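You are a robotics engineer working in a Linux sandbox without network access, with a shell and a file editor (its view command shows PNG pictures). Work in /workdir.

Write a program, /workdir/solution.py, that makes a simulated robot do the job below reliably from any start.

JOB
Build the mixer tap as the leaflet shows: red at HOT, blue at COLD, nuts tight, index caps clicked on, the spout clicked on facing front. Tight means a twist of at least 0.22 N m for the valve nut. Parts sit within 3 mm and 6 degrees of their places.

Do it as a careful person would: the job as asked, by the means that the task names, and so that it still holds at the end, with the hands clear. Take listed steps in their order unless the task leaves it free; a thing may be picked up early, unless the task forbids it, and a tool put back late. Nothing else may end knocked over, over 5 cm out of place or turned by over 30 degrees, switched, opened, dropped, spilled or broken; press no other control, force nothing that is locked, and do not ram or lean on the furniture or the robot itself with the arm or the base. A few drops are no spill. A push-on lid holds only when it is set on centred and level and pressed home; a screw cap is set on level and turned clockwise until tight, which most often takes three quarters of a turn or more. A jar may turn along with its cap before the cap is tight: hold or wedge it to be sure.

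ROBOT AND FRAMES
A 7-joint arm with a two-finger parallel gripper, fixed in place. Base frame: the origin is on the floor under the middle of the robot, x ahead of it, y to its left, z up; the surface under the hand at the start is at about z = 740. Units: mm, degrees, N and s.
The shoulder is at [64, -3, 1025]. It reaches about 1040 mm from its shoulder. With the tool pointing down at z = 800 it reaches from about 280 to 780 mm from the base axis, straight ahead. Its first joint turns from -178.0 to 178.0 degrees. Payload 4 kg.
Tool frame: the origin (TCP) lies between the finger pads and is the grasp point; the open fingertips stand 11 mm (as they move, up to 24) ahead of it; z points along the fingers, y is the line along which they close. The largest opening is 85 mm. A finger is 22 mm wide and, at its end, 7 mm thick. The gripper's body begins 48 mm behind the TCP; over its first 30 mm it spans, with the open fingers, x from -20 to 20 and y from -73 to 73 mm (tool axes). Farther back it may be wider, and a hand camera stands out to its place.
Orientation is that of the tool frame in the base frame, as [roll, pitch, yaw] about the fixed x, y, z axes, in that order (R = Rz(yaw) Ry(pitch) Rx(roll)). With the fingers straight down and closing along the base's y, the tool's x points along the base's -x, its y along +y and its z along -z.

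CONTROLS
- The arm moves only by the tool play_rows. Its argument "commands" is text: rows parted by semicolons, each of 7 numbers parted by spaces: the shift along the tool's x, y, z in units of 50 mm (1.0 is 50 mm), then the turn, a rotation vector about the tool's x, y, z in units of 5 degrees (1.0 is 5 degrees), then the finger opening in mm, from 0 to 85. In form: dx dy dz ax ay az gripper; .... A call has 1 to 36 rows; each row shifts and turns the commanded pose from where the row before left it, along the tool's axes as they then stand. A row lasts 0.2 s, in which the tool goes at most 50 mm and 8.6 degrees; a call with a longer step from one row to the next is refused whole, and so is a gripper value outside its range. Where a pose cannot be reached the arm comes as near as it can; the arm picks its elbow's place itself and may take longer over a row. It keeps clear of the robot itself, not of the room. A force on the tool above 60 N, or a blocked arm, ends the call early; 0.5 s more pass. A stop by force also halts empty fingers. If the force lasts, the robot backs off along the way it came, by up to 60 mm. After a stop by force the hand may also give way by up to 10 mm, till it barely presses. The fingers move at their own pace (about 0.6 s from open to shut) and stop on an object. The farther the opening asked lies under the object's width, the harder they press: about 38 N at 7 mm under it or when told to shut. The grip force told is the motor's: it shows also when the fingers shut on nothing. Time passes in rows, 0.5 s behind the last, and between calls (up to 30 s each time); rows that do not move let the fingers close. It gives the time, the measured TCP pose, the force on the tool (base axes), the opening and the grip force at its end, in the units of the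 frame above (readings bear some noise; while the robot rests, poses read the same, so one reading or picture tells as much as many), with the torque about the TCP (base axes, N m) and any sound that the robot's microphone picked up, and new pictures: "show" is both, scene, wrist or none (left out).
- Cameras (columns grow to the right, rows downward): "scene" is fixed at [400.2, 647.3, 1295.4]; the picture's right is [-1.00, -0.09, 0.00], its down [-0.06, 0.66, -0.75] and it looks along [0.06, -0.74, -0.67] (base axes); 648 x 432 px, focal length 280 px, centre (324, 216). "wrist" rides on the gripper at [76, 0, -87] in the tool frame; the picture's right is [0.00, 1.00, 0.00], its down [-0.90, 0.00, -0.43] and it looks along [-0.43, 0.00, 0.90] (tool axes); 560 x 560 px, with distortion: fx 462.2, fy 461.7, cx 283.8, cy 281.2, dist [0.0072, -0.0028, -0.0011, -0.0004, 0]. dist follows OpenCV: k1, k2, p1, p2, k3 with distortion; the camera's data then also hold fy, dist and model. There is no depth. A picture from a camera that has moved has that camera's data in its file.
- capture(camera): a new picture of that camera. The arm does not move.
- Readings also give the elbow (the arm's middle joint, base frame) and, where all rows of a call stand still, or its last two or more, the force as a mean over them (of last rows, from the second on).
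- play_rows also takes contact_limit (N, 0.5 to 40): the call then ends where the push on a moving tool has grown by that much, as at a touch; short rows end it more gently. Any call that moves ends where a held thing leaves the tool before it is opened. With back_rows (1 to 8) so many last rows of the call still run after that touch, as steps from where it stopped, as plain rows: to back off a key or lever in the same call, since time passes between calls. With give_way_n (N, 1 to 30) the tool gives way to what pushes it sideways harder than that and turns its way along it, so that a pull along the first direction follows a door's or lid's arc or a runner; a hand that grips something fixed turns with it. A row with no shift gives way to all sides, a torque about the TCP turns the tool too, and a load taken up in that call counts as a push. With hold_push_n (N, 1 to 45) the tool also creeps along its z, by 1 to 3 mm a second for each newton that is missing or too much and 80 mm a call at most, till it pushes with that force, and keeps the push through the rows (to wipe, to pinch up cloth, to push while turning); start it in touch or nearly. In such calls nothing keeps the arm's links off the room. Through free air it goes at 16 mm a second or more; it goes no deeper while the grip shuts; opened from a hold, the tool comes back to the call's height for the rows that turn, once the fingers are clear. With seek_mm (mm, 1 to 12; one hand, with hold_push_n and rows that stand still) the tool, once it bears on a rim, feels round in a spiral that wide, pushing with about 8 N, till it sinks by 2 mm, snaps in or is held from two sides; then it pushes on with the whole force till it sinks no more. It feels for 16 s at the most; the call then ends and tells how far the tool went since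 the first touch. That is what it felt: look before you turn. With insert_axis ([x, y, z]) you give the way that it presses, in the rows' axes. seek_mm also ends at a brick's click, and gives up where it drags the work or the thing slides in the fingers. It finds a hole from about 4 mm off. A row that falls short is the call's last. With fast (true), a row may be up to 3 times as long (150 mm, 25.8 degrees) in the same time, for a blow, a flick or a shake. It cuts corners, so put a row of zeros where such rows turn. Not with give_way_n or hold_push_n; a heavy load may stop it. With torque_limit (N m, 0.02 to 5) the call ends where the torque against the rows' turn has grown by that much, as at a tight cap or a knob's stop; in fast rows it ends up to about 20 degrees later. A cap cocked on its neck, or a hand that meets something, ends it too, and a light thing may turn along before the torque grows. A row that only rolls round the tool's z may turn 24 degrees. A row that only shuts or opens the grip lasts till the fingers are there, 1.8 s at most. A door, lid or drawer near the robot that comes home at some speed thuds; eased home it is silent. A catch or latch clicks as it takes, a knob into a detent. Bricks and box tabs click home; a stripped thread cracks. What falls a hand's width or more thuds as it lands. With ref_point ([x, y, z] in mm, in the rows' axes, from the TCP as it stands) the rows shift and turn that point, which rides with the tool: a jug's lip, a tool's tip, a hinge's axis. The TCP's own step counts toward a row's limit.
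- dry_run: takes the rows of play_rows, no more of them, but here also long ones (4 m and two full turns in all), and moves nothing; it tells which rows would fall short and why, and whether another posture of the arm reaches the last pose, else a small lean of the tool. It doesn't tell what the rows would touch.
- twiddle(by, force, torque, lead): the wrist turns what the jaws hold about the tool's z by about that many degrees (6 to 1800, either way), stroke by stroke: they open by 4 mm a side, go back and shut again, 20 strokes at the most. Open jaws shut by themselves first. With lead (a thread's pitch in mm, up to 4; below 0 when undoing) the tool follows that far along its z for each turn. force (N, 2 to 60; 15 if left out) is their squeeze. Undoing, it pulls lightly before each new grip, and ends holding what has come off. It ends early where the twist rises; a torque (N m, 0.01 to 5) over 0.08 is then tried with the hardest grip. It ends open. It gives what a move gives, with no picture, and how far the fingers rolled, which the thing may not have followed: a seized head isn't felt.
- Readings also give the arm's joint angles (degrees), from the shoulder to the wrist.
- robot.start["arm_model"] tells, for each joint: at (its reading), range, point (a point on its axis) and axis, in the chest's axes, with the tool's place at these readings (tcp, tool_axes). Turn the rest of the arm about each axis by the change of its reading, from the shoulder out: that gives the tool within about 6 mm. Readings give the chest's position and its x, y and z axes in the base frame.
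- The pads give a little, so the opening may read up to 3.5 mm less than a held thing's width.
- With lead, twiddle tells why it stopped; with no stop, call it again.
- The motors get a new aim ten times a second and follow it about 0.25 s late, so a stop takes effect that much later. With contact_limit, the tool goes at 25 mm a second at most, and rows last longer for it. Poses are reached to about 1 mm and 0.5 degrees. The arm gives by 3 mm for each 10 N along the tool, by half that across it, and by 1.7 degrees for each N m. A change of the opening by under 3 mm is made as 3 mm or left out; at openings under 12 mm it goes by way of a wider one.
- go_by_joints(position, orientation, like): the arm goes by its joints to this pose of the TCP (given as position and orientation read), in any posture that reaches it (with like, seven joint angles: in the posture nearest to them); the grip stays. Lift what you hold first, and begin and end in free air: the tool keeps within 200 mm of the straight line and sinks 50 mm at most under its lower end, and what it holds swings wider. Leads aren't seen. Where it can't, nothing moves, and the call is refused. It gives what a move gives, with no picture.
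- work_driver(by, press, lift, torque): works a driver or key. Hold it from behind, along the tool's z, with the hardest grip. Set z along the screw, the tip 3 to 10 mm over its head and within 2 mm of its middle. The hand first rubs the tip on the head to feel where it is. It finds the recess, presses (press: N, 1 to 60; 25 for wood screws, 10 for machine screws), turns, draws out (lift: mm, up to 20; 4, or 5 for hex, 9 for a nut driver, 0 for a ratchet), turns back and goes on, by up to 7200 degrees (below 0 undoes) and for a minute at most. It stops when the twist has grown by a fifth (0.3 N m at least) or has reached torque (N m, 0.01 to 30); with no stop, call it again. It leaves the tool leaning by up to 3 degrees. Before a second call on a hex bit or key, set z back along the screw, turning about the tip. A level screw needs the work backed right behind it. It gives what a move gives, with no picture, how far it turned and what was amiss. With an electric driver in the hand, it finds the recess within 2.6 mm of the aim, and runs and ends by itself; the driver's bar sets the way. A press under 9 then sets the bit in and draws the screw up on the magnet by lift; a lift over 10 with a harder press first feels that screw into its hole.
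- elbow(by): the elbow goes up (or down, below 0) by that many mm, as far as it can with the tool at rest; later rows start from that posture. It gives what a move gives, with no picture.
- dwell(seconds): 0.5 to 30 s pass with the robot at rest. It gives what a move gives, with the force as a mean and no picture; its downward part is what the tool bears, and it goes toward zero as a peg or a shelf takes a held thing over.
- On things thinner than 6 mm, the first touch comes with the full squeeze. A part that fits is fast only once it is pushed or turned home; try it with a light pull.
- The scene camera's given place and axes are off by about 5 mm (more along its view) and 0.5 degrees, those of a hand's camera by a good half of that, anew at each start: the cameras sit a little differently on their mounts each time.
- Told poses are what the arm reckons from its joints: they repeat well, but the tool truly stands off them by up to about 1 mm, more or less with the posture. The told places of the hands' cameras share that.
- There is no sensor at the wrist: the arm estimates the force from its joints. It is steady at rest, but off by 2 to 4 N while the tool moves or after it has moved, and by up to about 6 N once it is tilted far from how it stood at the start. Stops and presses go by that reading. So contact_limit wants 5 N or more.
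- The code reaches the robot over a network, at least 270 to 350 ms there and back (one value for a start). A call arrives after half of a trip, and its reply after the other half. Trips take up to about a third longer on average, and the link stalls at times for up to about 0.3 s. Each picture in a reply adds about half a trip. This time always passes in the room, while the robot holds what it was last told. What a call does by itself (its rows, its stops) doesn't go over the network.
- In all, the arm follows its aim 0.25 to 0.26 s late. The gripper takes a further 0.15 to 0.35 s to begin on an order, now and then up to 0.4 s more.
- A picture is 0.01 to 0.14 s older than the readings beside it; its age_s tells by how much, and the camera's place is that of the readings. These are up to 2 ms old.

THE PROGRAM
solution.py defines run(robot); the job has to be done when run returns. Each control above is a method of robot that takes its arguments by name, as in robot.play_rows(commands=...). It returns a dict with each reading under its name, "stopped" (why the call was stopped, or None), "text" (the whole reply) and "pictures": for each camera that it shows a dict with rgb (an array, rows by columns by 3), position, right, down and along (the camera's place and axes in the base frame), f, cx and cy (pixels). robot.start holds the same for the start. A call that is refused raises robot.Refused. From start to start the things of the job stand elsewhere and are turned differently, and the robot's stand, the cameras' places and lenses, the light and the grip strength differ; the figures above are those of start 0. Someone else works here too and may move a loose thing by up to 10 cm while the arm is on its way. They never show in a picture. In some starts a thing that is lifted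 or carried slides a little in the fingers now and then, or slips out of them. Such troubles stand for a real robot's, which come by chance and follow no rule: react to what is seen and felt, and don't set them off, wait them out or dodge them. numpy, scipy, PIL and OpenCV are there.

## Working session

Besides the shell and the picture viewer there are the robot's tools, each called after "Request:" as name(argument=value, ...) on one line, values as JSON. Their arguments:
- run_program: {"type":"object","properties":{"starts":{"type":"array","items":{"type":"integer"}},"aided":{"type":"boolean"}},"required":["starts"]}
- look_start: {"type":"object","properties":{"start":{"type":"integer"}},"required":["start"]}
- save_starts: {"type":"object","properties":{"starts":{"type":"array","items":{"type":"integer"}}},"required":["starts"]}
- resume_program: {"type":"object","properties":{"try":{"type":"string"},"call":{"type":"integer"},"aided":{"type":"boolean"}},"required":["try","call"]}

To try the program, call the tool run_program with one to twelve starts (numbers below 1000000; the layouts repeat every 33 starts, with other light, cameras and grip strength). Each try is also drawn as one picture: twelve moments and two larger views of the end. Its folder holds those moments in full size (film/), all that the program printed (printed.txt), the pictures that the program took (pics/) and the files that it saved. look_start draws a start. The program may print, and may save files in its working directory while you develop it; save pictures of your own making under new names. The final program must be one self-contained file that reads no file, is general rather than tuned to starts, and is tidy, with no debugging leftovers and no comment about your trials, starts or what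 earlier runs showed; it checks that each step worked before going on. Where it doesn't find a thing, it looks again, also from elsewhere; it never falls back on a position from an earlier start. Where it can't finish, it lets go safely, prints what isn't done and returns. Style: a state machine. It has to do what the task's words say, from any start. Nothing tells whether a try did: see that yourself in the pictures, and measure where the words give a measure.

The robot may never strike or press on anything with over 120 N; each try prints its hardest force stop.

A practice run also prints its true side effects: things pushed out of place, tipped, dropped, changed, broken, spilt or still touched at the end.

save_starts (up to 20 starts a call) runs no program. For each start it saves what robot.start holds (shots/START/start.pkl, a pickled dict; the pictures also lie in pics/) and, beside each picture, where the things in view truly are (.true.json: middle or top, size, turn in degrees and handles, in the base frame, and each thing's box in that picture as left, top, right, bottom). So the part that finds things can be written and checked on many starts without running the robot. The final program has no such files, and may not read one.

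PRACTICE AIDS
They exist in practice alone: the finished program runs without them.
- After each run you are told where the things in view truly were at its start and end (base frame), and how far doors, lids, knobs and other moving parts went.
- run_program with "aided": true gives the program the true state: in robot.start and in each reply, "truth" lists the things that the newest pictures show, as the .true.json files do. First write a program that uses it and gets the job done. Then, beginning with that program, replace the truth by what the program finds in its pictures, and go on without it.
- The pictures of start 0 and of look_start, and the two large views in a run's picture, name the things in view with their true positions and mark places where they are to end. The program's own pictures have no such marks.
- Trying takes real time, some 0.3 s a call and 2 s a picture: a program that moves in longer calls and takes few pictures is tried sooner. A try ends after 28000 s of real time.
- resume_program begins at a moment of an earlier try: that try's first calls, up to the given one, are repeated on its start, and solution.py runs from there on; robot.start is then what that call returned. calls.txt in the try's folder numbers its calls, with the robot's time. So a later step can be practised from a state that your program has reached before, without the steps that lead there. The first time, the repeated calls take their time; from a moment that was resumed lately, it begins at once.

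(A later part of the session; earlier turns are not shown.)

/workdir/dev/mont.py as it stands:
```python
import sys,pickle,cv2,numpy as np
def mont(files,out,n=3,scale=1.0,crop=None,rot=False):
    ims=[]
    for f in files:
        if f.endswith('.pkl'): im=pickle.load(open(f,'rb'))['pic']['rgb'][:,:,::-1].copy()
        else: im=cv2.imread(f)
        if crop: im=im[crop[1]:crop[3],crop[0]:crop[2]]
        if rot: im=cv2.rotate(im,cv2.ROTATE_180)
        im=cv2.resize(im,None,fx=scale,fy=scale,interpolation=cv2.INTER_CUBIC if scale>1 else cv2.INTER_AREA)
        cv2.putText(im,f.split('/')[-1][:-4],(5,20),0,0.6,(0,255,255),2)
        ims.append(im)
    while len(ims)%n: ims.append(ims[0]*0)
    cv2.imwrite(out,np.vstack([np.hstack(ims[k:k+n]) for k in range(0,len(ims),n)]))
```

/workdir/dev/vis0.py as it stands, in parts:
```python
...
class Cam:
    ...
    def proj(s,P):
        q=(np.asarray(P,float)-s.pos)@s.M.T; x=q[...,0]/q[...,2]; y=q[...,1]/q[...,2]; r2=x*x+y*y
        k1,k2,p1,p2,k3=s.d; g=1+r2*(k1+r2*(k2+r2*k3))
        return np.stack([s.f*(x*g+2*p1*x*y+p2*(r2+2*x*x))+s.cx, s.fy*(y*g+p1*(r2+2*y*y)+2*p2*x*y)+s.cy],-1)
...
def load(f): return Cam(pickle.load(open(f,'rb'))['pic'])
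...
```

Request:
run_program(starts=[0])

```text
start 0: the program ran to its end; ended at 116 s after 78 calls; force stops 0; side effects: none; picture: runs/006_start0/film.png
truly, at the start (base frame, mm): red valve middle [458.0, 119.0, 771.0], turned -128.0 degrees; valve shroud middle [424.0, 226.0, 753.0], turned 11.0 degrees; cross handle middle [429.0, 372.0, 750.0], turned 91.0 degrees; blue valve middle [471.0, -58.0, 771.0], turned -66.0 degrees; valve shroud middle [702.0, -152.0, 753.0], turned 119.0 degrees; cross handle middle [531.0, -302.0, 750.0], turned -68.0 degrees; bearing ring middle [502.0, 372.0, 744.0], turned 25.0 degrees; spout collar middle [677.0, -292.0, 747.0], turned 158.0 degrees; valve nut middle [706.0, 217.0, 748.0], turned -81.0 degrees; red index cap middle [592.0, 324.0, 747.0], turned 133.0 degrees; valve nut middle [625.0, -183.0, 748.0], turned -113.0 degrees; blue index cap middle [534.0, -125.0, 747.0], turned -47.0 degrees; swan neck spout middle [725.0, 4.0, 838.0], turned -180.0 degrees
truly, at the end (base frame, mm): red valve middle [458.0, 119.0, 771.0], turned -128.0 degrees; valve shroud middle [424.0, 226.0, 753.0], turned 11.0 degrees; cross handle middle [429.0, 372.0, 750.0], turned 91.0 degrees; bearing ring middle [502.0, 372.0, 744.0], turned 25.0 degrees; valve nut middle [706.0, 217.0, 748.0], turned -81.0 degrees; red index cap middle [592.0, 324.0, 747.0], turned 133.0 degrees; swan neck spout middle [725.0, 4.0, 838.0], turned -180.0 degrees
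.1, -89.6] [0.4, -1.0, -1.4] 35.3 0.1 stopped in row 17: the force on the tool changed by as much as was asked; the commanded pose now lies on the row's line, as far along as the tool got real 28.1
 86.9 [399.8, 0.1, 762.9] [-179.9, 0.1, -89.6] [0.3, -1.0, -1.6] 35.3 0.0 None real 28.6
go [400   0 775] -> [399.7, -0.7, 775.3] [-179.9, 0.1, -90.1] F [0.4, 0.0, -1.7] gap 20.3 t 88.9 [0.3, 32.7, 0.9, 126.5, -1.7, 20.7, -88.0]
 89.9 [399.5, -0.7, 775.2] [-179.9, 0.1, -90.1] [0.3, 0.0, -1.7] 20.3 0.0 None real 30.3
touch 93.7 [399.8, -0.4, 764.1] [-180.0, 0.1, -90.1] [1.7, -1.3, 0.2] 20.3 0.0 stopped in row 14: the force on the tool changed by as much as was asked; the commanded pose now lies on the row's line, as far along as the tool got real 31.2
 95.0 [399.8, -0.4, 764.1] [-179.9, 0.1, -90.1] [1.7, -1.3, -0.1] 20.3 0.0 None real 31.7
go [400   0 775] -> [399.6, -0.3, 774.5] [-179.9, 0.1, -90.1] F [0.3, -0.9, 0.5] gap 10.5 t 96.9 [0.4, 32.9, 1.1, 126.5, -2.0, 20.6, -87.7]
 97.9 [399.5, -0.3, 774.4] [-179.9, 0.1, -90.1] [0.4, -0.9, 0.4] 10.5 0.1 None real 33.4
touch 101.3 [400.1, -0.2, 764.3] [-180.0, 0.1, -90.1] [0.4, -0.7, 3.6] 10.5 0.1 stopped in row 13: the force on the tool changed by as much as was asked; the commanded pose now lies on the row's line, as far along as the tool got real 34.3
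 102.6 [400.2, -0.2, 764.4] [-179.9, 0.1, -90.1] [0.3, -0.7, 3.4] 10.5 0.0 None real 34.9
go [ 400    0 1000] -> [399.7, 0.8, 1000.3] [179.9, 0.0, -89.7] F [0.1, 0.7, -1.3] gap 85.0 t 105.1 [3.3, 7.4, 3.8, 107.5, -0.5, 65.2, -89.1]
go [ 430  440 1030] -> [432.5, 440.3, 1027.4] [179.7, -0.5, -90.4] F [1.0, 0.6, 0.1] gap 85.0 t 108.3 [46.4, 39.6, -7.6, 53.1, 4.9, 88.2, -142.9]
 108.3 [432.5, 440.3, 1027.4] [179.7, -0.5, -90.4] [1.0, 0.6, 0.1] 85.0 0.1 None real 37.7
go [ 430  440 1030] -> [430.6, 440.0, 1030.1] [-179.8, 0.1, -44.9] F [0.2, 0.3, -0.5] gap 39.9 t 110.8 [41.8, 39.5, -18.3, 54.2, 11.5, 87.5, -101.4]
 110.8 [430.6, 440.0, 1030.1] [-179.8, 0.1, -44.9] [0.2, 0.3, -0.5] 39.9 0.0 None real 38.8
go [ 430  440 1030] -> [429.4, 439.7, 1031.0] [-179.8, 0.1, 0.1] F [0.6, -1.0, 1.8] gap 10.1 t 113.3 [38.3, 40.7, -26.9, 53.9, 17.0, 88.6, -59.7]
 113.3 [429.4, 439.7, 1031.0] [-179.8, 0.1, 0.1] [0.6, -1.0, 1.8] 10.1 0.0 None real 40.2
go [ 430  440 1030] -> [430.0, 440.3, 1029.3] [179.6, 0.2, 45.0] F [-0.1, -0.3, -0.7] gap 85.0 t 115.8 [35.0, 43.0, -37.1, 53.2, 24.6, 90.5, -18.9]
 115.8 [430.0, 440.3, 1029.3] [179.6, 0.2, 45.0] [-0.1, -0.3, -0.7] 85.0 0.2 None real 41.5
```

```bash
cd /workdir; cat runs/006*/printed.txt | cut -c1-150
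```

```text
[-1.65883713e-01  1.71282095e+01  0.00000000e+00  1.05071349e+02
 -4.53830620e-03  5.78041463e+01 -8.98230591e+01]
 11.6 [450.0, 0.1, 950.3] [180.0, 0.0, -90.1] [1.1, 0.8, -0.7] 85.0 0.2 None real 2.4
time: 11.6
position: [450.0, 0.1, 950.3]
orientation: [180.0, 0.0, -90.1]
ft_force: [1.1, 0.8, -0.7]
wrist_torque: [-0.17, 0.14, 0.08]
finger_gap: 85.0
grasp_force: 0.2
joint angles: [-0.7, 17.1, -0.6, 105.0, 0.2, 57.9, -90.1]
elbow: [184.0, -7.1, 1426.9]
chest position: [0.1, -0.2, 1024.9]
chest axes: [[1.0, 0.0, 0.0], [0.0, 1.0, 0.0], [0.0, 0.0, 1.0]]
zero rows
 12.6 [450.0, 0.2, 950.2] [180.0, 0.0, -90.0] [0.8, 0.8, -0.6] 85.0 0.0 None real 2.9
 13.6 [449.9, 0.2, 950.2] [180.0, 0.0, -90.0] [0.8, 0.9, -0.7] 85.0 0.1 None real 3.1
 14.6 [450.0, 0.2, 950.2] [180.0, 0.0, -90.0] [0.9, 0.9, -0.7] 85.0 0.1 None real 3.3
small x
 15.6 [450.0, 0.2, 950.2] [180.0, 0.0, -90.0] [0.9, 0.8, -0.7] 85.0 0.0 None real 3.6
 16.6 [450.1, -1.1, 950.3] [180.0, 0.0, -90.0] [2.7, 1.0, -0.7] 85.0 0.0 None real 3.8
 17.6 [450.1, -1.0, 950.2] [180.0, 0.0, -90.0] [2.7, 1.0, -0.7] 85.0 0.0 None real 4.1
 18.6 [450.1, -1.0, 950.2] [180.0, 0.0, -90.0] [2.8, 1.0, -0.8] 85.0 0.1 None real 4.5
 19.6 [450.1, -1.0, 950.3] [180.0, 0.0, -90.0] [2.8, 1.0, -0.7] 85.0 0.1 None real 4.8
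 20.6 [450.5, -2.1, 950.3] [180.0, 0.0, -90.0] [2.4, 0.8, -0.9] 85.0 0.2 None real 5.0
 21.6 [450.4, -2.0, 950.3] [180.0, 0.0, -90.0] [2.3, 0.8, -0.8] 85.0 0.0 None real 5.3
 22.6 [450.4, -2.0, 950.3] [180.0, 0.0, -90.0] [2.3, 0.8, -0.9] 85.0 0.0 None real 5.5
small y
 23.6 [449.0, -2.1, 950.2] [180.0, 0.0, -90.0] [0.8, -0.7, 0.9] 85.0 0.0 None real 5.9
 24.7 [449.1, -2.1, 950.3] [180.0, 0.0, -90.0] [0.9, -0.7, 0.9] 85.0 0.1 None real 6.1
 25.6 [448.1, -2.1, 950.2] [180.0, 0.0, -90.0] [0.4, -1.1, -0.7] 85.0 0.1 None real 6.4
 26.6 [448.2, -2.1, 950.3] [180.0, 0.0, -90.0] [0.5, -1.1, -0.7] 85.0 0.1 None real 6.6
 27.6 [447.2, -2.2, 950.3] [180.0, 0.0, -90.0] [1.7, -1.9, -0.7] 85.0 0.1 None real 7.0
 28.6 [447.2, -2.2, 950.4] [180.0, 0.0, -90.0] [1.6, -1.9, -0.6] 85.0 0.1 None real 7.3
 29.6 [446.2, -2.4, 950.2] [180.0, 0.0, -90.0] [0.1, -1.1, -1.2] 85.0 0.1 None real 7.7
 30.7 [446.2, -2.3, 950.3] [180.0, 0.0, -90.0] [0.3, -1.0, -1.3] 85.0 0.2 None real 8.0
small rot
 31.6 [446.2, -2.4, 950.2] [180.0, 0.0, -90.0] [0.2, -1.0, -1.3] 85.0 0.0 None real 8.2
 32.6 [446.2, -2.3, 950.2] [-179.5, 0.0, -90.0] [0.8, 0.3, -1.0] 85.0 0.1 None real 8.6
 33.6 [446.1, -2.4, 950.3] [-179.5, 0.0, -90.0] [1.0, 0.3, -1.0] 85.0 0.2 None real 9.0
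 34.6 [446.1, -2.3, 950.2] [-179.5, 0.0, -90.0] [1.0, 0.4, -0.9] 85.0 0.0 None real 9.5
 35.6 [445.9, -2.4, 950.3] [-179.0, 0.1, -90.0] [2.3, 0.8, -1.0] 85.0 0.0 None real 9.9
big and settle
 36.8 [445.7, -82.5, 950.3] [-179.0, 0.3, -90.0] [0.5, -0.2, -1.7] 85.0 0.0 None real 10.4
 37.9 [445.6, -82.4, 950.3] [-179.0, 0.1, -90.0] [-0.2, 0.5, -0.7] 85.0 0.2 None real 10.7
 38.8 [445.6, -82.4, 950.2] [-179.0, 0.1, -90.0] [-0.3, 0.5, -0.8] 85.0 0.0 None real 11.1
 40.6 [445.6, -82.4, 950.2] [-179.0, 0.1, -90.0] [-0.3, 0.5, -0.8] 85.0 0.0 None real 11.8
 42.0 [445.6, -1.8, 950.0] [-179.0, 0.0, -90.0] [0.6, 0.1, -0.5] 85.0 0.0 None real 12.3
 43.0 [445.7, -2.3, 950.0] [-179.0, 0.1, -90.0] [0.6, 0.0, -0.5] 85.0 0.1 None real 12.7
 44.0 [445.7, -2.3, 950.0] [-179.0, 0.1, -90.0] [0.6, 0.1, -0.5] 85.0 0.1 None real 13.1
 45.1 [446.2, -82.5, 950.5] [-179.0, 0.3, -90.1] [1.0, -0.5, -2.0] 85.0 0.1 None real 13.7
 46.1 [446.2, -82.4, 950.4] [-179.0, 0.1, -90.0] [1.5, -0.6, -1.9] 85.0 0.0 None real 14.0
 47.2 [446.2, -82.3, 950.3] [-179.0, 0.1, -90.0] [1.5, -0.6, -1.9] 85.0 0.1 None real 14.4
 48.9 [446.2, -82.3, 950.3] [-179.0, 0.1, -90.0] [1.6, -0.6, -2.0] 85.0 0.0 None real 15.0
 50.1 [446.0, -1.6, 949.9] [-179.0, -0.1, -90.0] [-0.4, -0.8, -0.2] 85.0 0.1 None real 15.4
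 51.1 [446.2, -2.3, 949.9] [-179.0, 0.1, -90.0] [-0.8, -1.2, 0.1] 85.0 0.0 None real 16.0
 52.1 [446.2, -2.3, 950.0] [-179.0, 0.1, -90.0] [-0.8, -1.3, 0.2] 85.0 0.0 None real 16.3
go [400   0 775] -> [399.8, -0.4, 775.3] [-179.9, 0.1, -90.1] F [0.3, 0.6, 0.0] gap 85.0 t 53.9 [-0.5, 32.8, -0.1, 126.5, -0.3, 20.6, -89.4]
 55.0 [399.8, -0.5, 775.2] [-179.8, 0.1, -90.1] [0.2, 0.8, -0.2] 85.0 0.1 None real 17.2
touch 61.3 [400.0, -0.9, 750.7] [-179.8, 0.1, -90.1] [-0.9, -0.5, 1.7] 85.0 0.1 stopped in row 27: the force on the tool changed by as much as was ask
time: 61.3
position: [400.0, -0.9, 750.7]
orientation: [-179.8, 0.1, -90.1]
ft_force: [-0.9, -0.5, 1.7]
wrist_torque: [0.03, -0.04, 0.05]
finger_gap: 85.0
grasp_force: 0.1
joint angles: [-0.4, 36.7, 0.1, 127.1, -0.6, 16.1, -89.0]
elbow: [311.0, -6.9, 1362.0]
joints allow a turn about the tool's z of: [150.0, -340.0]
chest position: [0.1, -0.2, 1024.9]
chest axes: [[1.0, 0.0, 0.0], [0.0, 1.0, 0.0], [0.0, 0.0, 1.0]]
stopped in row 27: the force on the tool changed by as much as was asked; the commanded pose now lies on the row's line, as far along as the tool got
 62.6 [400.0, -0.9, 750.8] [-179.8, 0.1, -90.1] [-1.1, -0.4, 1.6] 85.0 0.2 None real 19.0
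go [400   0 775] -> [400.0, 0.6, 775.2] [179.7, -0.4, -90.1] F [-2.4, -1.7, -0.4] gap 65.1 t 64.5 [1.1, 32.9, 1.2, 126.0, -0.6, 21.5, -89.7]
 65.5 [399.9, 0.6, 775.1] [179.6, -0.4, -90.1] [-2.4, -1.8, -0.3] 65.1 0.1 None real 20.7
touch 69.0 [400.0, 0.7, 763.1] [179.6, -0.4, -90.1] [0.7, -0.6, -0.8] 65.1 0.0 stopped in row 13: the force on the tool changed by as much as was aske
 70.3 [400.1, 0.7, 763.2] [179.6, -0.4, -90.1] [0.6, -0.6, -0.8] 65.1 0.0 None real 22.2
go [400   0 775] -> [399.9, -0.1, 774.9] [-179.9, 0.1, -90.1] F [1.1, 0.2, -1.1] gap 50.4 t 72.2 [0.0, 32.8, 0.5, 126.5, -1.1, 20.6, -88.6]
 73.2 [399.8, -0.1, 774.9] [-179.9, 0.1, -90.1] [1.0, 0.2, -1.0] 50.4 0.1 None real 24.0
touch 77.3 [400.2, 0.0, 760.9] [-179.9, 0.1, -90.1] [1.1, 2.0, 0.5] 50.4 0.0 stopped in row 16: the force on the tool changed by as much as was asked;
 78.6 [400.2, 0.0, 760.9] [-179.9, 0.1, -90.1] [1.0, 1.9, 0.2] 50.4 0.4 None real 25.5
go [400   0 775] -> [399.5, 0.1, 775.1] [-179.9, 0.1, -89.6] F [-0.5, -0.2, -1.0] gap 35.3 t 80.6 [0.1, 32.8, 0.6, 126.5, -1.2, 20.6, -88.0]
 81.6 [399.4, 0.1, 775.0] [-179.9, 0.1, -89.6] [-0.4, -0.2, -1.0] 35.3 0.1 None real 27.1
touch 85.7 [399.8, 0.1, 762.9] [180.0, 0.1, -89.6] [0.4, -1.0, -1.4] 35.3 0.1 stopped in row 17: the force on the tool changed by as much as was asked
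 86.9 [399.8, 0.1, 762.9] [-179.9, 0.1, -89.6] [0.3, -1.0, -1.6] 35.3 0.0 None real 28.6
go [400   0 775] -> [399.7, -0.7, 775.3] [-179.9, 0.1, -90.1] F [0.4, 0.0, -1.7] gap 20.3 t 88.9 [0.3, 32.7, 0.9, 126.5, -1.7, 20.7, -88.0]
 89.9 [399.5, -0.7, 775.2] [-179.9, 0.1, -90.1] [0.3, 0.0, -1.7] 20.3 0.0 None real 30.3
touch 93.7 [399.8, -0.4, 764.1] [-180.0, 0.1, -90.1] [1.7, -1.3, 0.2] 20.3 0.0 stopped in row 14: the force on the tool changed by as much as was aske
 95.0 [399.8, -0.4, 764.1] [-179.9, 0.1, -90.1] [1.7, -1.3, -0.1] 20.3 0.0 None real 31.7
go [400   0 775] -> [399.6, -0.3, 774.5] [-179.9, 0.1, -90.1] F [0.3, -0.9, 0.5] gap 10.5 t 96.9 [0.4, 32.9, 1.1, 126.5, -2.0, 20.6, -87.7]
 97.9 [399.5, -0.3, 774.4] [-179.9, 0.1, -90.1] [0.4, -0.9, 0.4] 10.5 0.1 None real 33.4
touch 101.3 [400.1, -0.2, 764.3] [-180.0, 0.1, -90.1] [0.4, -0.7, 3.6] 10.5 0.1 stopped in row 13: the force on the tool changed by as much as was ask
 102.6 [400.2, -0.2, 764.4] [-179.9, 0.1, -90.1] [0.3, -0.7, 3.4] 10.5 0.0 None real 34.9
go [ 400    0 1000] -> [399.7, 0.8, 1000.3] [179.9, 0.0, -89.7] F [0.1, 0.7, -1.3] gap 85.0 t 105.1 [3.3, 7.4, 3.8, 107.5, -0.5, 65.2, -89.1]
go [ 430  440 1030] -> [432.5, 440.3, 1027.4] [179.7, -0.5, -90.4] F [1.0, 0.6, 0.1] gap 85.0 t 108.3 [46.4, 39.6, -7.6, 53.1, 4.9, 88.2, -142.9]
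 108.3 [432.5, 440.3, 1027.4] [179.7, -0.5, -90.4] [1.0, 0.6, 0.1] 85.0 0.1 None real 37.7
go [ 430  440 1030] -> [430.6, 440.0, 1030.1] [-179.8, 0.1, -44.9] F [0.2, 0.3, -0.5] gap 39.9 t 110.8 [41.8, 39.5, -18.3, 54.2, 11.5, 87.5, -101.4]
 110.8 [430.6, 440.0, 1030.1] [-179.8, 0.1, -44.9] [0.2, 0.3, -0.5] 39.9 0.0 None real 38.8
go [ 430  440 1030] -> [429.4, 439.7, 1031.0] [-179.8, 0.1, 0.1] F [0.6, -1.0, 1.8] gap 10.1 t 113.3 [38.3, 40.7, -26.9, 53.9, 17.0, 88.6, -59.7]
 113.3 [429.4, 439.7, 1031.0] [-179.8, 0.1, 0.1] [0.6, -1.0, 1.8] 10.1 0.0 None real 40.2
go [ 430  440 1030] -> [430.0, 440.3, 1029.3] [179.6, 0.2, 45.0] F [-0.1, -0.3, -0.7] gap 85.0 t 115.8 [35.0, 43.0, -37.1, 53.2, 24.6, 90.5, -18.9]
 115.8 [430.0, 440.3, 1029.3] [179.6, 0.2, 45.0] [-0.1, -0.3, -0.7] 85.0 0.2 None real 41.5
```

```bash
cd /workdir/dev; python3 -c "
from vis0 import *
from mont import *
d='../runs/006_start0/'
out=[]
for i in range(4):
    s=pickle.load(open(d+'scene%d.pkl'%i,'rb')); c=Cam(s['pic']); im=(255*(c.rgb[:,:,::-1]/255.)**.55).astype(np.uint8)
    im=cv2.resize(im,None,fx=2,fy=2,interpolation=cv2.INTER_CUBIC)
    def box(lo,hi,col):
        V=np.array([[x,y,z] for x in (lo[0],hi[0]) for y in (lo[1],hi[1]) for z in (lo[2],hi[2])],float)
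        uv=(c.proj(V@s['R'].T+s['p'])*2+.5).astype(int)
        for a in range(8):
            for b in (1,2,4):
                if not a&b: cv2.line(im,tuple(uv[a]),tuple(uv[a|b]),col,1)
    box((56,-22,-125),(96,22,-80),(0,255,0)); box((-20,-73,-78),(20,73,-48),(0,0,255))
    out.append(im[:700,200:1100])
cv2.imwrite('../view/a.png',np.vstack([np.hstack(out[:2]),np.hstack(out[2:])]))
mont([d+'gap%d.pkl'%g for g in (85,65,50,35,20,10)],'../view/b.png',3,.8)
"
```

```text
(no output)
```

View /workdir/view/a.png

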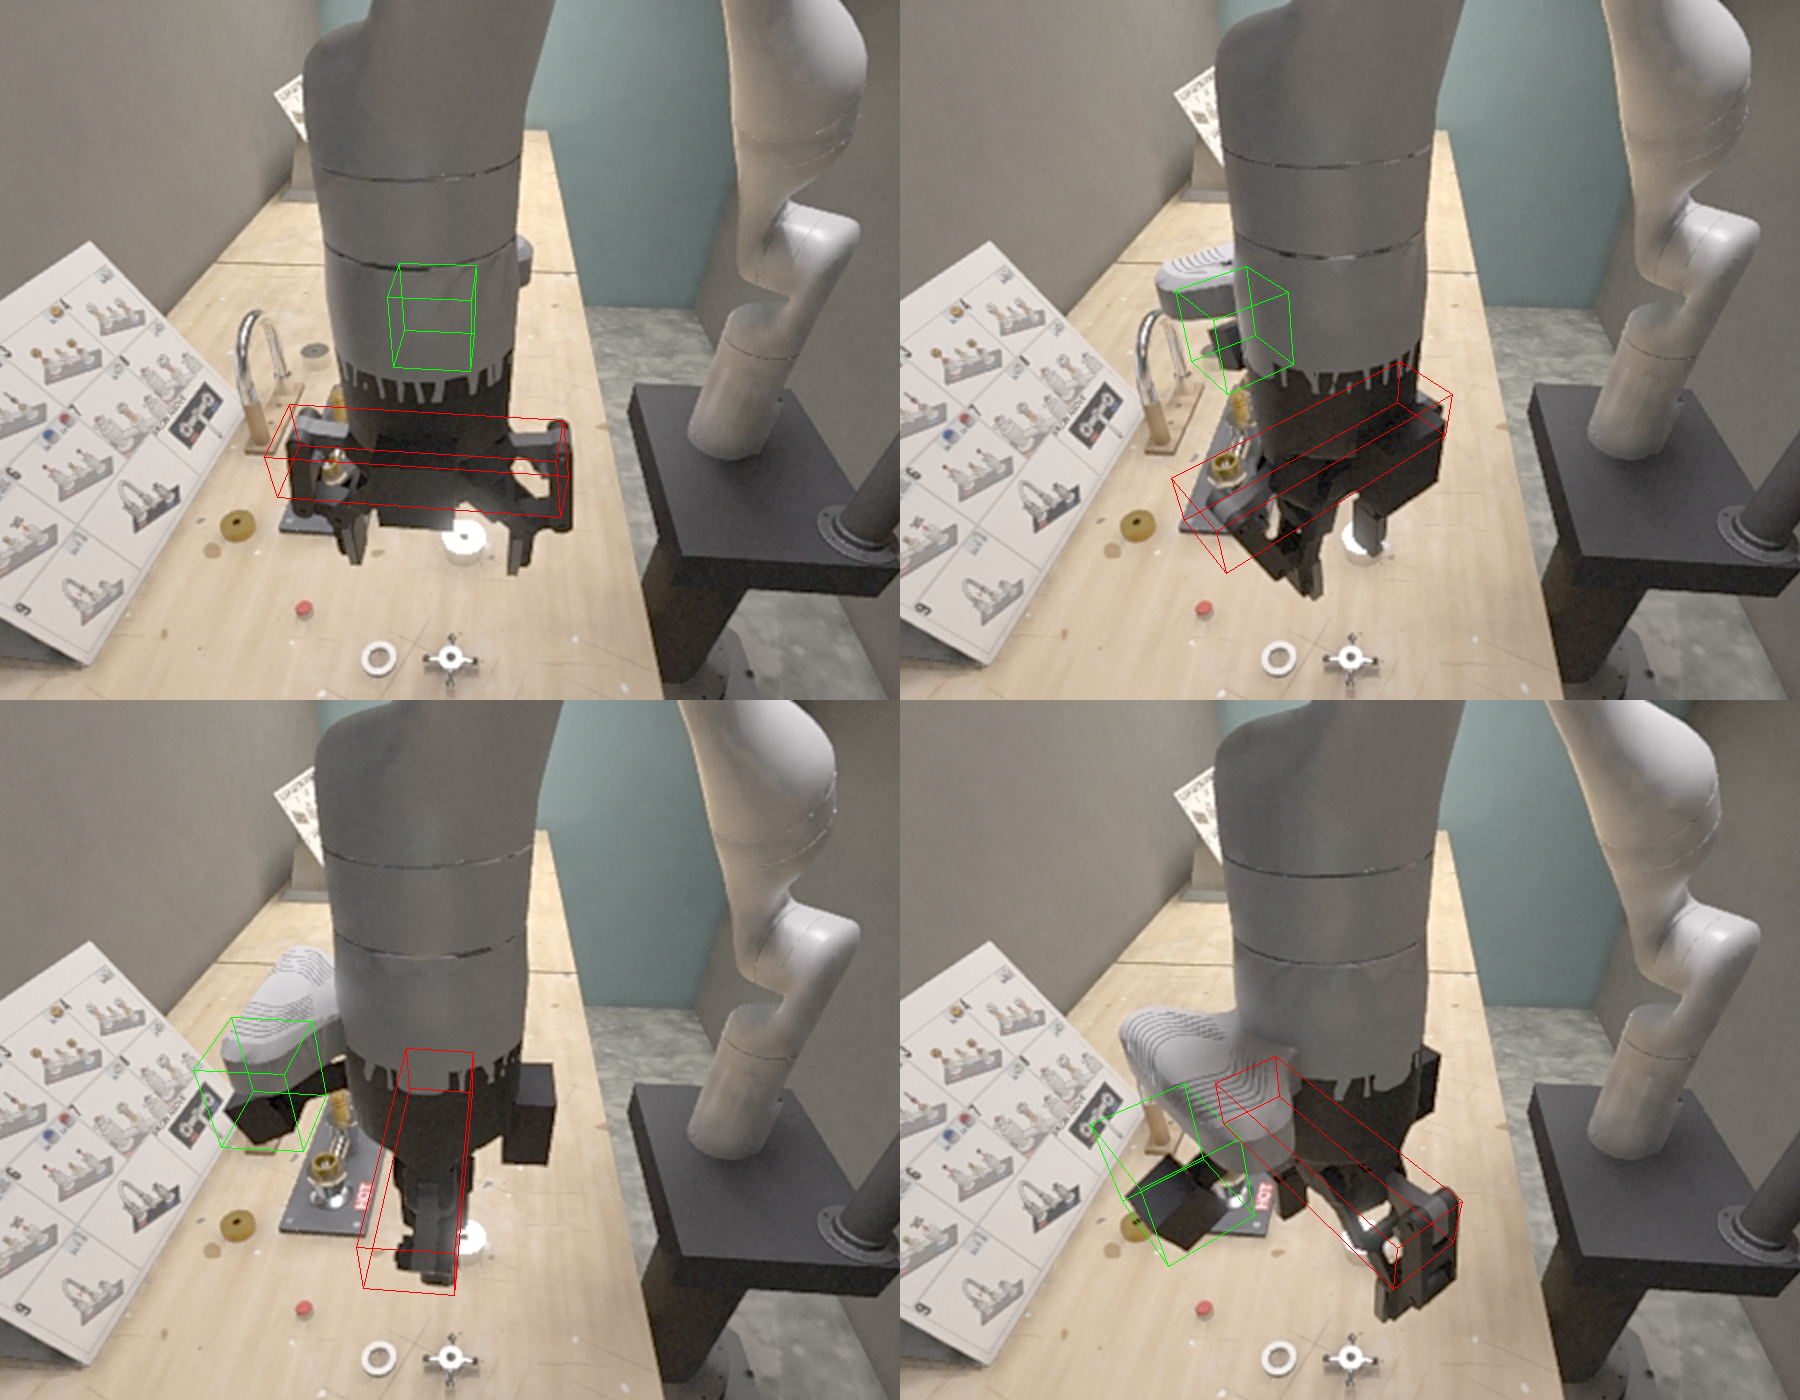

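View /workdir/view/b.png

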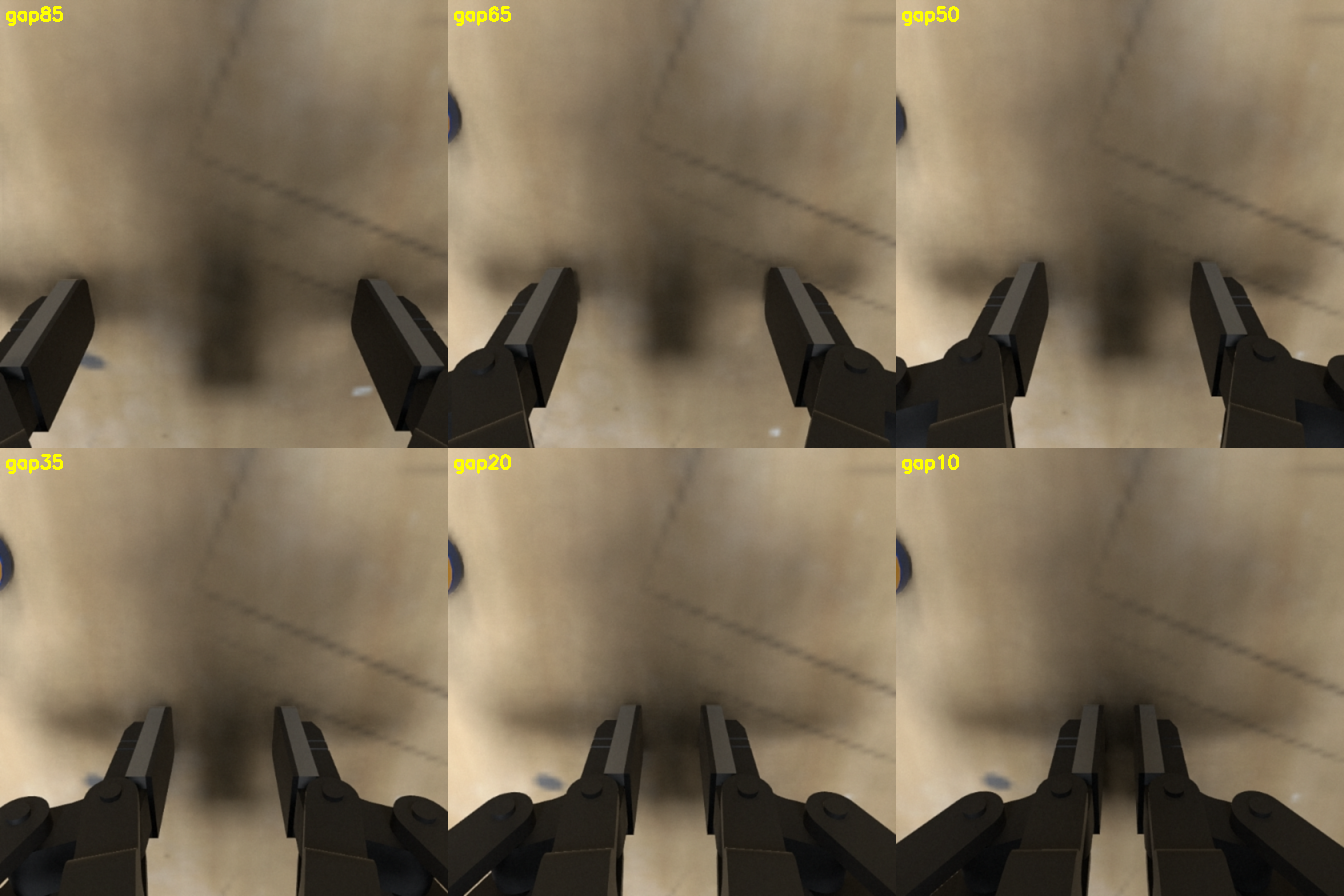

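```bash
cd /workdir; cat > dev/lib1.py <<'E'
import numpy as np, cv2, pickle, json, time
from scipy.spatial.transform import Rotation as Rot
def wrap(a): return (a+180)%360-180
def rotv(v): return cv2.Rodrigues(np.radians(np.asarray(v,float)))[0]
def att(h,lean=0,d=0):
    d=np.radians(d)
    return rotv(lean*np.array([np.sin(d),-np.cos(d),0]))@rotv([0,0,h])@np.diag([1.,-1,-1])
def tip(g): return 24.4-57+np.sqrt(57**2-(max(g-10,0)/2)**2)
def eul(R): return [float(v) for v in Rot.from_matrix(R).as_euler('xyz',degrees=True)]
class H:
    def __init__(s,robot,g=85):
        s.r=robot; s.last=robot.start; s.g=g; s.sync(); s.n=0
    def sync(s): s.p=s.mp; s.R=s.mR
    @property
    def mp(s): return np.array(s.last['position'],float)
    @property
    def mR(s): return Rot.from_euler('xyz',s.last['orientation'],degrees=True).as_matrix()
    def log(s,tag):
        r=s.last
        extra=[l for l in r['text'].split('\n') if not l.startswith(('time','position','orientation','ft_force','wrist_torque','finger_gap','grasp_force','joint','elbow','chest'))]
        print('%-10s t%.0f'%(tag,r['time']),'cmd',s.p.round(1).tolist(),'at',r['position'],r['orientation'],'F',r['ft_force'],'T',r['wrist_torque'],'g',r['finger_gap'],r['grasp_force'],' | '.join(extra)[:330])
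    def line(s,p,R=None,step=30,ast=8,a=None):
        p0,R0=a or (s.p,s.R); R=R0 if R is None else R; p=np.array(p,float)
        rv=Rot.from_matrix(R0.T@R).as_rotvec(degrees=True)
        n=int(max(1,np.ceil(np.linalg.norm(p-p0)/step-1e-6),np.ceil(np.linalg.norm(rv)/ast)))
        return [(p0+(p-p0)*k/n,R0@rotv(rv*k/n)) for k in range(1,n+1)]
    def play(s,poses,tag='',**k):
        for i in range(0,len(poses),36):
            rows=[];p0=s.p.copy()
            for p,R in poses[i:i+36]:
                rows.append(' '.join('%.5f'%v for v in [*(s.R.T@(p-s.p)/50),*(Rot.from_matrix(s.R.T@R).as_rotvec(degrees=True)/5),s.g]))
                s.p,s.R=p,R
            s.last=s.r.play_rows(commands=';'.join(rows),**k)
            if s.last['stopped'] or 'hold_push_n' in k:
                d=s.p-p0
                if 'contact_limit' in k and np.linalg.norm(d)>1: d/=np.linalg.norm(d); s.p=p0+d*(d@(s.mp-p0))
                else: s.sync()
                break
        s.log(tag); return s.last
    def go(s,p,R=None,step=30,tag='go',rest=1,**k):
        L=s.line(p,R,step); return s.play(L+[L[-1]]*rest,tag,**k)
    def dz(s,d,step=30,tag='dz',rest=1,**k): return s.go(s.p+[0,0,d],None,step,tag,rest,**k)
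    def grip(s,g): s.g=g; return s.play([(s.p,s.R)]*2,'grip')
    def travel(s,p,h,z=930):
        h0=np.degrees(np.arctan2(s.R[1,0],s.R[0,0])); p=np.array(p,float)
        az=lambda p:np.degrees(np.arctan2(p[1],p[0]-60))
        h0=az(s.p)+wrap(h0-az(s.p)); h=az(p)+wrap(h-az(p))
        a=np.r_[s.p[:2],z]; b=np.r_[p[:2],z]
        L=s.line(a,att(h0)); n=int(max(np.linalg.norm(b-a)/35,abs(h-h0)/8))+1
        L+=[(a+(b-a)*k/n,att(h0+(h-h0)*k/n)) for k in range(1,n+1)]
        L+=s.line(p,a=L[-1]); return s.play(L+[L[-1]]*2,'travel')
    def snap(s,name=None,cam='wrist'):
        r=s.r.capture(camera=cam); pic=r['pictures'][cam]; s.n+=1; s.cap=r
        pickle.dump({'pic':pic,'p':s.mp,'R':s.mR,'truth':r.get('truth'),'gap':r['finger_gap']},open('%s.pkl'%(name or 'shot%03d'%s.n),'wb'))
        return pic
    def truth(s,*names):
        for t in s.cap.get('truth') or []:
            if any(n in t['name'] for n in names): print('   TRUE',t['name'],t['centre'],t['yaw'],t['tilt'],t['foot_top_z'],{k:v for k,v in t.items() if k not in ('name','centre','yaw','tilt','foot_top_z','size','box')})
E
cat dev/lib1.py > solution.py; cat >> solution.py <<'E'
def run(robot):
    a=H(robot)
    p=np.array([450,100,950.]);R=att(90)
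    a.last=robot.go_by_joints(position=p.tolist(),orientation=eul(R),like=[14,17,0,105,0,58,76]); a.p,a.R=p,R
    for nm,xy,t,h in (('red',(458,119),(600,160),90),('blue',(471,-58),(600,-20),-90)):
        a.g=30; a.travel([*xy,850],h,900); a.snap(nm+'_pre')
        a.go([*xy,796],step=15); a.grip(0); a.dz(30,10); a.snap(nm+'_held'); a.truth(nm+' valve')
        a.travel([*t,796-740+813+25],h,900); a.snap(nm+'_hover'); a.truth(nm+' valve')
        a.dz(-20,10); a.dz(-45,2,'insert',0,contact_limit=10); a.snap(nm+'_in'); a.truth(nm+' valve')
        a.grip(25); a.dz(50); a.snap(nm+'_done'); a.truth(nm+' valve')
    xy=(706,217); t=(600,160)
    a.g=60; a.travel([*xy,820],90,900); a.snap('nut_pre')
    a.go([*xy,740+2+tip(41)],step=15); a.grip(0); a.dz(30,10); a.snap('nut_held')
    a.travel([*t,24+865],90,900); a.snap('nut_hover'); a.truth('nut')
    a.dz(-70,2,'insert',0,contact_limit=10); a.snap('nut_in'); a.truth('nut','red valve')
E
```

```text
(no output)
```

Request:
run_program(starts=[0], aided=true)

```text
start 0: the program crashed; ended at 6 s after 3 calls; force stops 0; side effects: none; picture: runs/007_start0/film.png
truly, at the start (base frame, mm): red valve middle [458.0, 119.0, 771.0], turned -128.0 degrees; valve shroud middle [424.0, 226.0, 753.0], turned 11.0 degrees; cross handle middle [429.0, 372.0, 750.0], turned 91.0 degrees; blue valve middle [471.0, -58.0, 771.0], turned -66.0 degrees; valve shroud middle [702.0, -152.0, 753.0], turned 119.0 degrees; cross handle middle [531.0, -302.0, 750.0], turned -68.0 degrees; bearing ring middle [502.0, 372.0, 744.0], turned 25.0 degrees; spout collar middle [677.0, -292.0, 747.0], turned 158.0 degrees; valve nut middle [706.0, 217.0, 748.0], turned -81.0 degrees; red index cap middle [592.0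, 324.0, 747.0], turned 133.0 degrees; valve nut middle [625.0, -183.0, 748.0], turned -113.0 degrees; blue index cap middle [534.0, -125.0, 747.0], turned -47.0 degrees; swan neck spout middle [725.0, 4.0, 838.0], turned -180.0 degrees
truly, at the end (base frame, mm): red valve middle [458.0, 119.0, 771.0], turned -128.0 degrees; valve shroud middle [424.0, 226.0, 753.0], turned 11.0 degrees; cross handle middle [429.0, 372.0, 750.0], turned 91.0 degrees; blue valve middle [471.0, -58.0, 771.0], turned -66.0 degrees; valve shroud middle [702.0, -152.0, 753.0], turned 119.0 degrees; bearing ring middle [502.0, 372.0, 744.0], turned 25.0 degrees; spout collar middle [677.0, -292.0, 747.0], turned 158.0 degrees; valve nut middle [706.0, 217.0, 748.0], turned -81.0 degrees; red index cap middle [592.0, 324.0, 747.0], turned 133.0 degrees; valve nut middle [625.0, -183.0, 748.0], turned -113.0 degrees; swan neck spout middle [725.0, 4.0, 838.0], turned -180.0 degrees; leaflet middle [880.0, 187.0, 873.0], turned -93.0 degrees
travel     t6 cmd [458.0, 119.0, 850.0] at [458.0, 118.9, 849.6] [-179.9, 0.1, 90.1] F [0.4, 0.0, -0.4] T [-0.02, 0.13, -0.01] g 30.4 0.1 mean force: [0.67, -0.64, -1.34]
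Traceback (most recent call last):
  File "solution.py", line 64, in run
    a.g=30; a.travel([*xy,850],h,900); a.snap(nm+'_pre')
                                       ~~~~~~^^^^^^^^^^^
  File "solution.py", line 54, in snap
    pickle.dump({'pic':pic,'p':s.mp,'R':s.mR,'truth':r.get('truth'),'gap':r['finger_gap']},open('%s.pkl'%(name or 'shot%03d'%s.n),'wb'))
                                                                          ~^^^^^^^^^^^^^^
KeyError: 'finger_gap'
```

```bash
cd /workdir; cat runs/007*/printed.txt | cut -c1-230; tail -3 runs/007*/calls.txt; cd dev; python3 -c "
from mont import *
d='../runs/007_start0/'
mont([d+n+'.pkl' for n in 'red_pre red_held red_hover red_in red_done nut_held nut_hover nut_in'.split()],'../view/a.png',4,1.0,(80,80,480,480))"
```

```text
travel     t6 cmd [458.0, 119.0, 850.0] at [458.0, 118.9, 849.6] [-179.9, 0.1, 90.1] F [0.4, 0.0, -0.4] T [-0.02, 0.13, -0.01] g 30.4 0.1 mean force: [0.67, -0.64, -1.34]
Traceback (most recent call last):
  File "solution.py", line 64, in run
    a.g=30; a.travel([*xy,850],h,900); a.snap(nm+'_pre')
                                       ~~~~~~^^^^^^^^^^^
  File "solution.py", line 54, in snap
    pickle.dump({'pic':pic,'p':s.mp,'R':s.mR,'truth':r.get('truth'),'gap':r['finger_gap']},open('%s.pkl'%(name or 'shot%03d'%s.n),'wb'))
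                                                                          ~^^^^^^^^^^^^^^
KeyError: 'finger_gap'
1 3.3 s go_by_joints
2 5.5 s play_rows
3 5.8 s captureTraceback (most recent call last):
  File "<string>", line 4, in <module>
    mont([d+n+'.pkl' for n in 'red_pre red_held red_hover red_in red_done nut_held nut_hover nut_in'.split()],'../view/a.png',4,1.0,(80,80,480,480))
    ~~~~^^^^^^^^^^^^^^^^^^^^^^^^^^^^^^^^^^^^^^^^^^^^^^^^^^^^^^^^^^^^^^^^^^^^^^^^^^^^^^^^^^^^^^^^^^^^^^^^^^^^^^^^^^^^^^^^^^^^^^^^^^^^^^^^^^^^^^^^^^^^
  File "/workdir/dev/mont.py", line 5, in mont
    if f.endswith('.pkl'): im=pickle.load(open(f,'rb'))['pic']['rgb'][:,:,::-1].copy()
                                          ~~~~^^^^^^^^
FileNotFoundError: [Errno 2] No such file or directory: '../runs/007_start0/red_pre.pkl'
```

View /workdir/view/a.png

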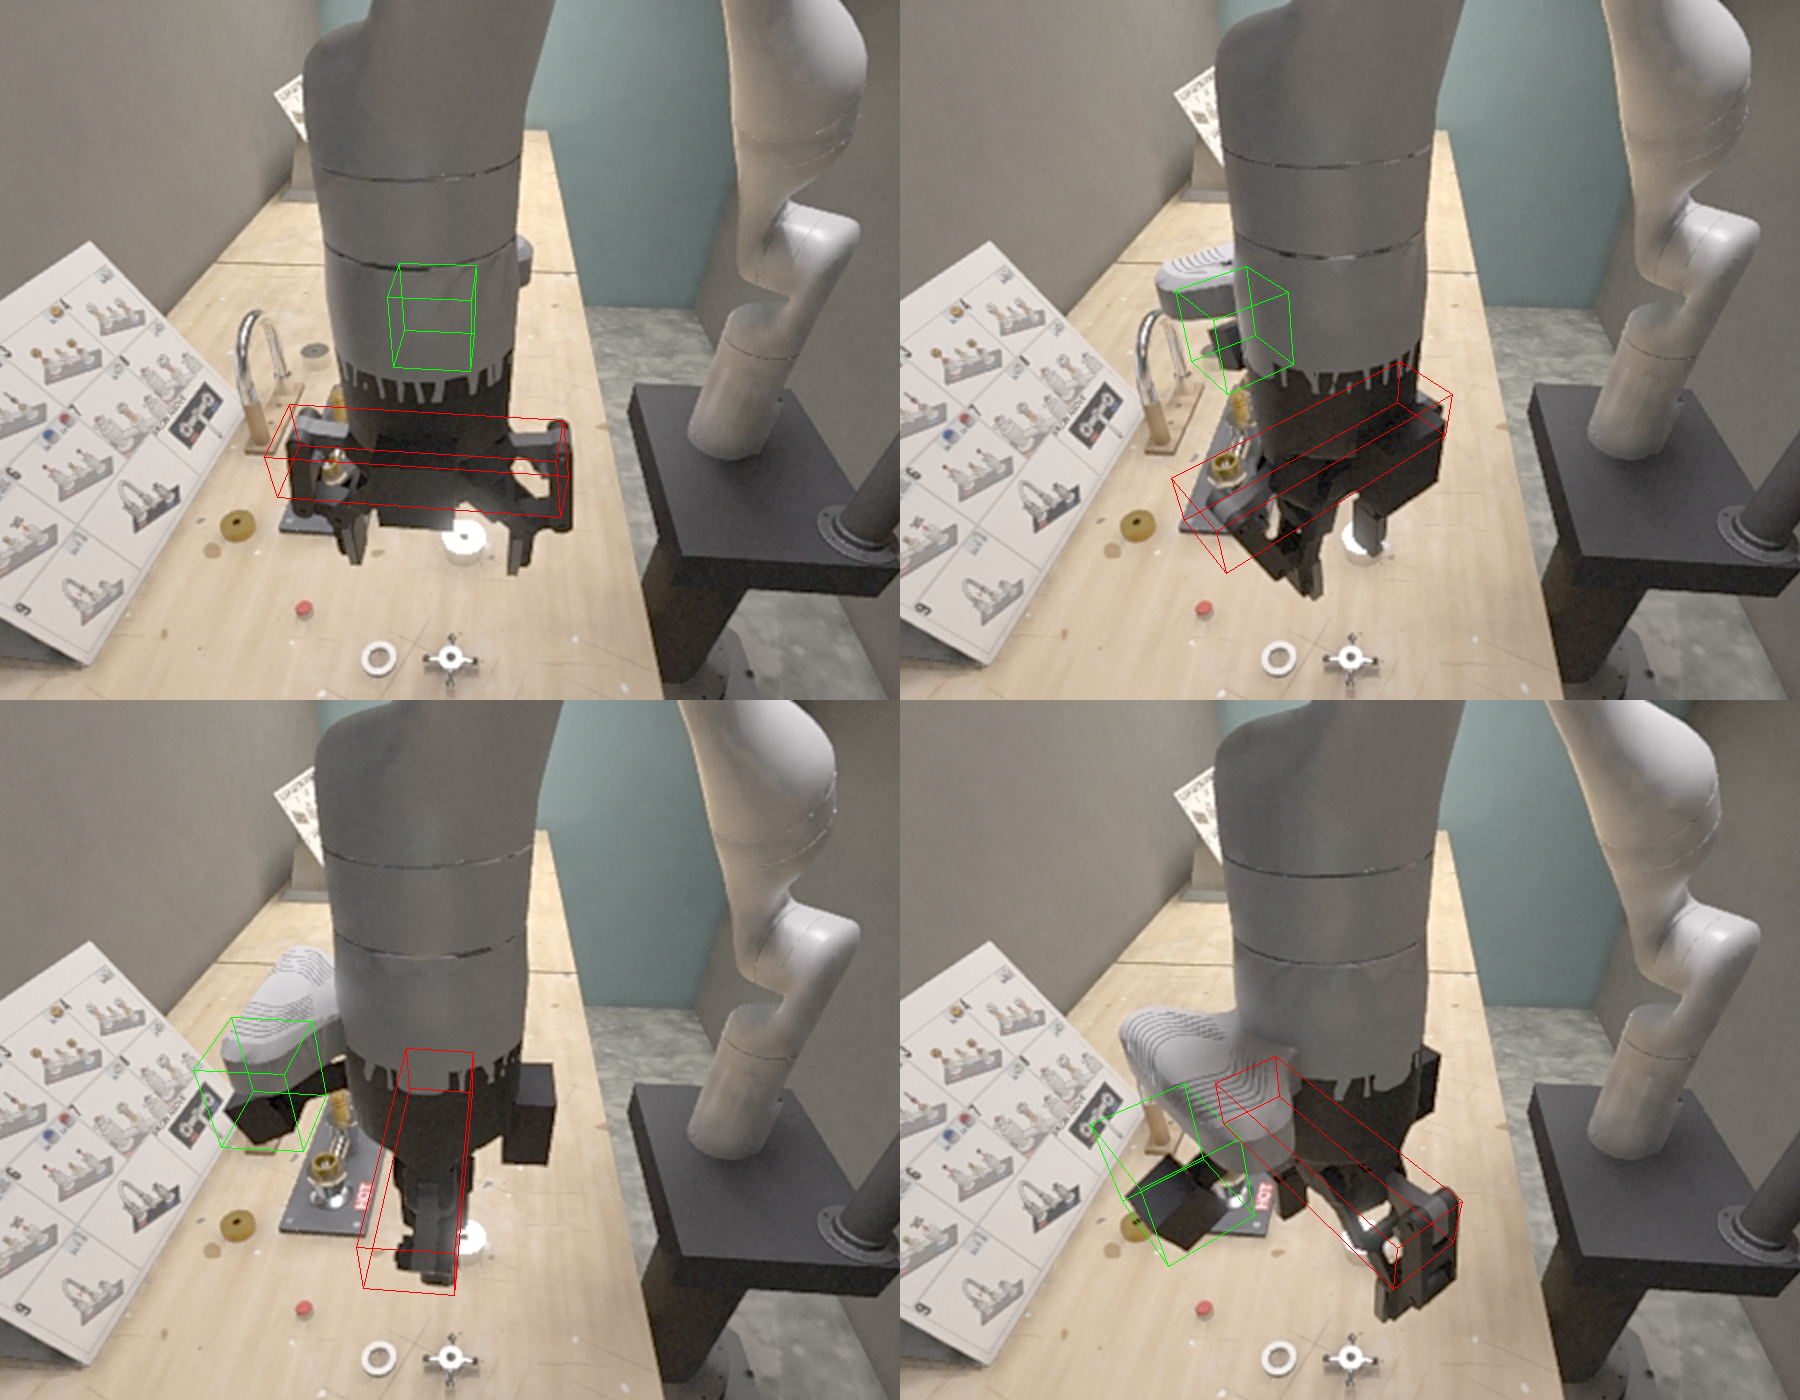

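```bash
cd /workdir; sed -i "s/'gap':r\['finger_gap'\]/'gap':s.last['finger_gap']/" dev/lib1.py solution.py
```

```text
(no output)
```

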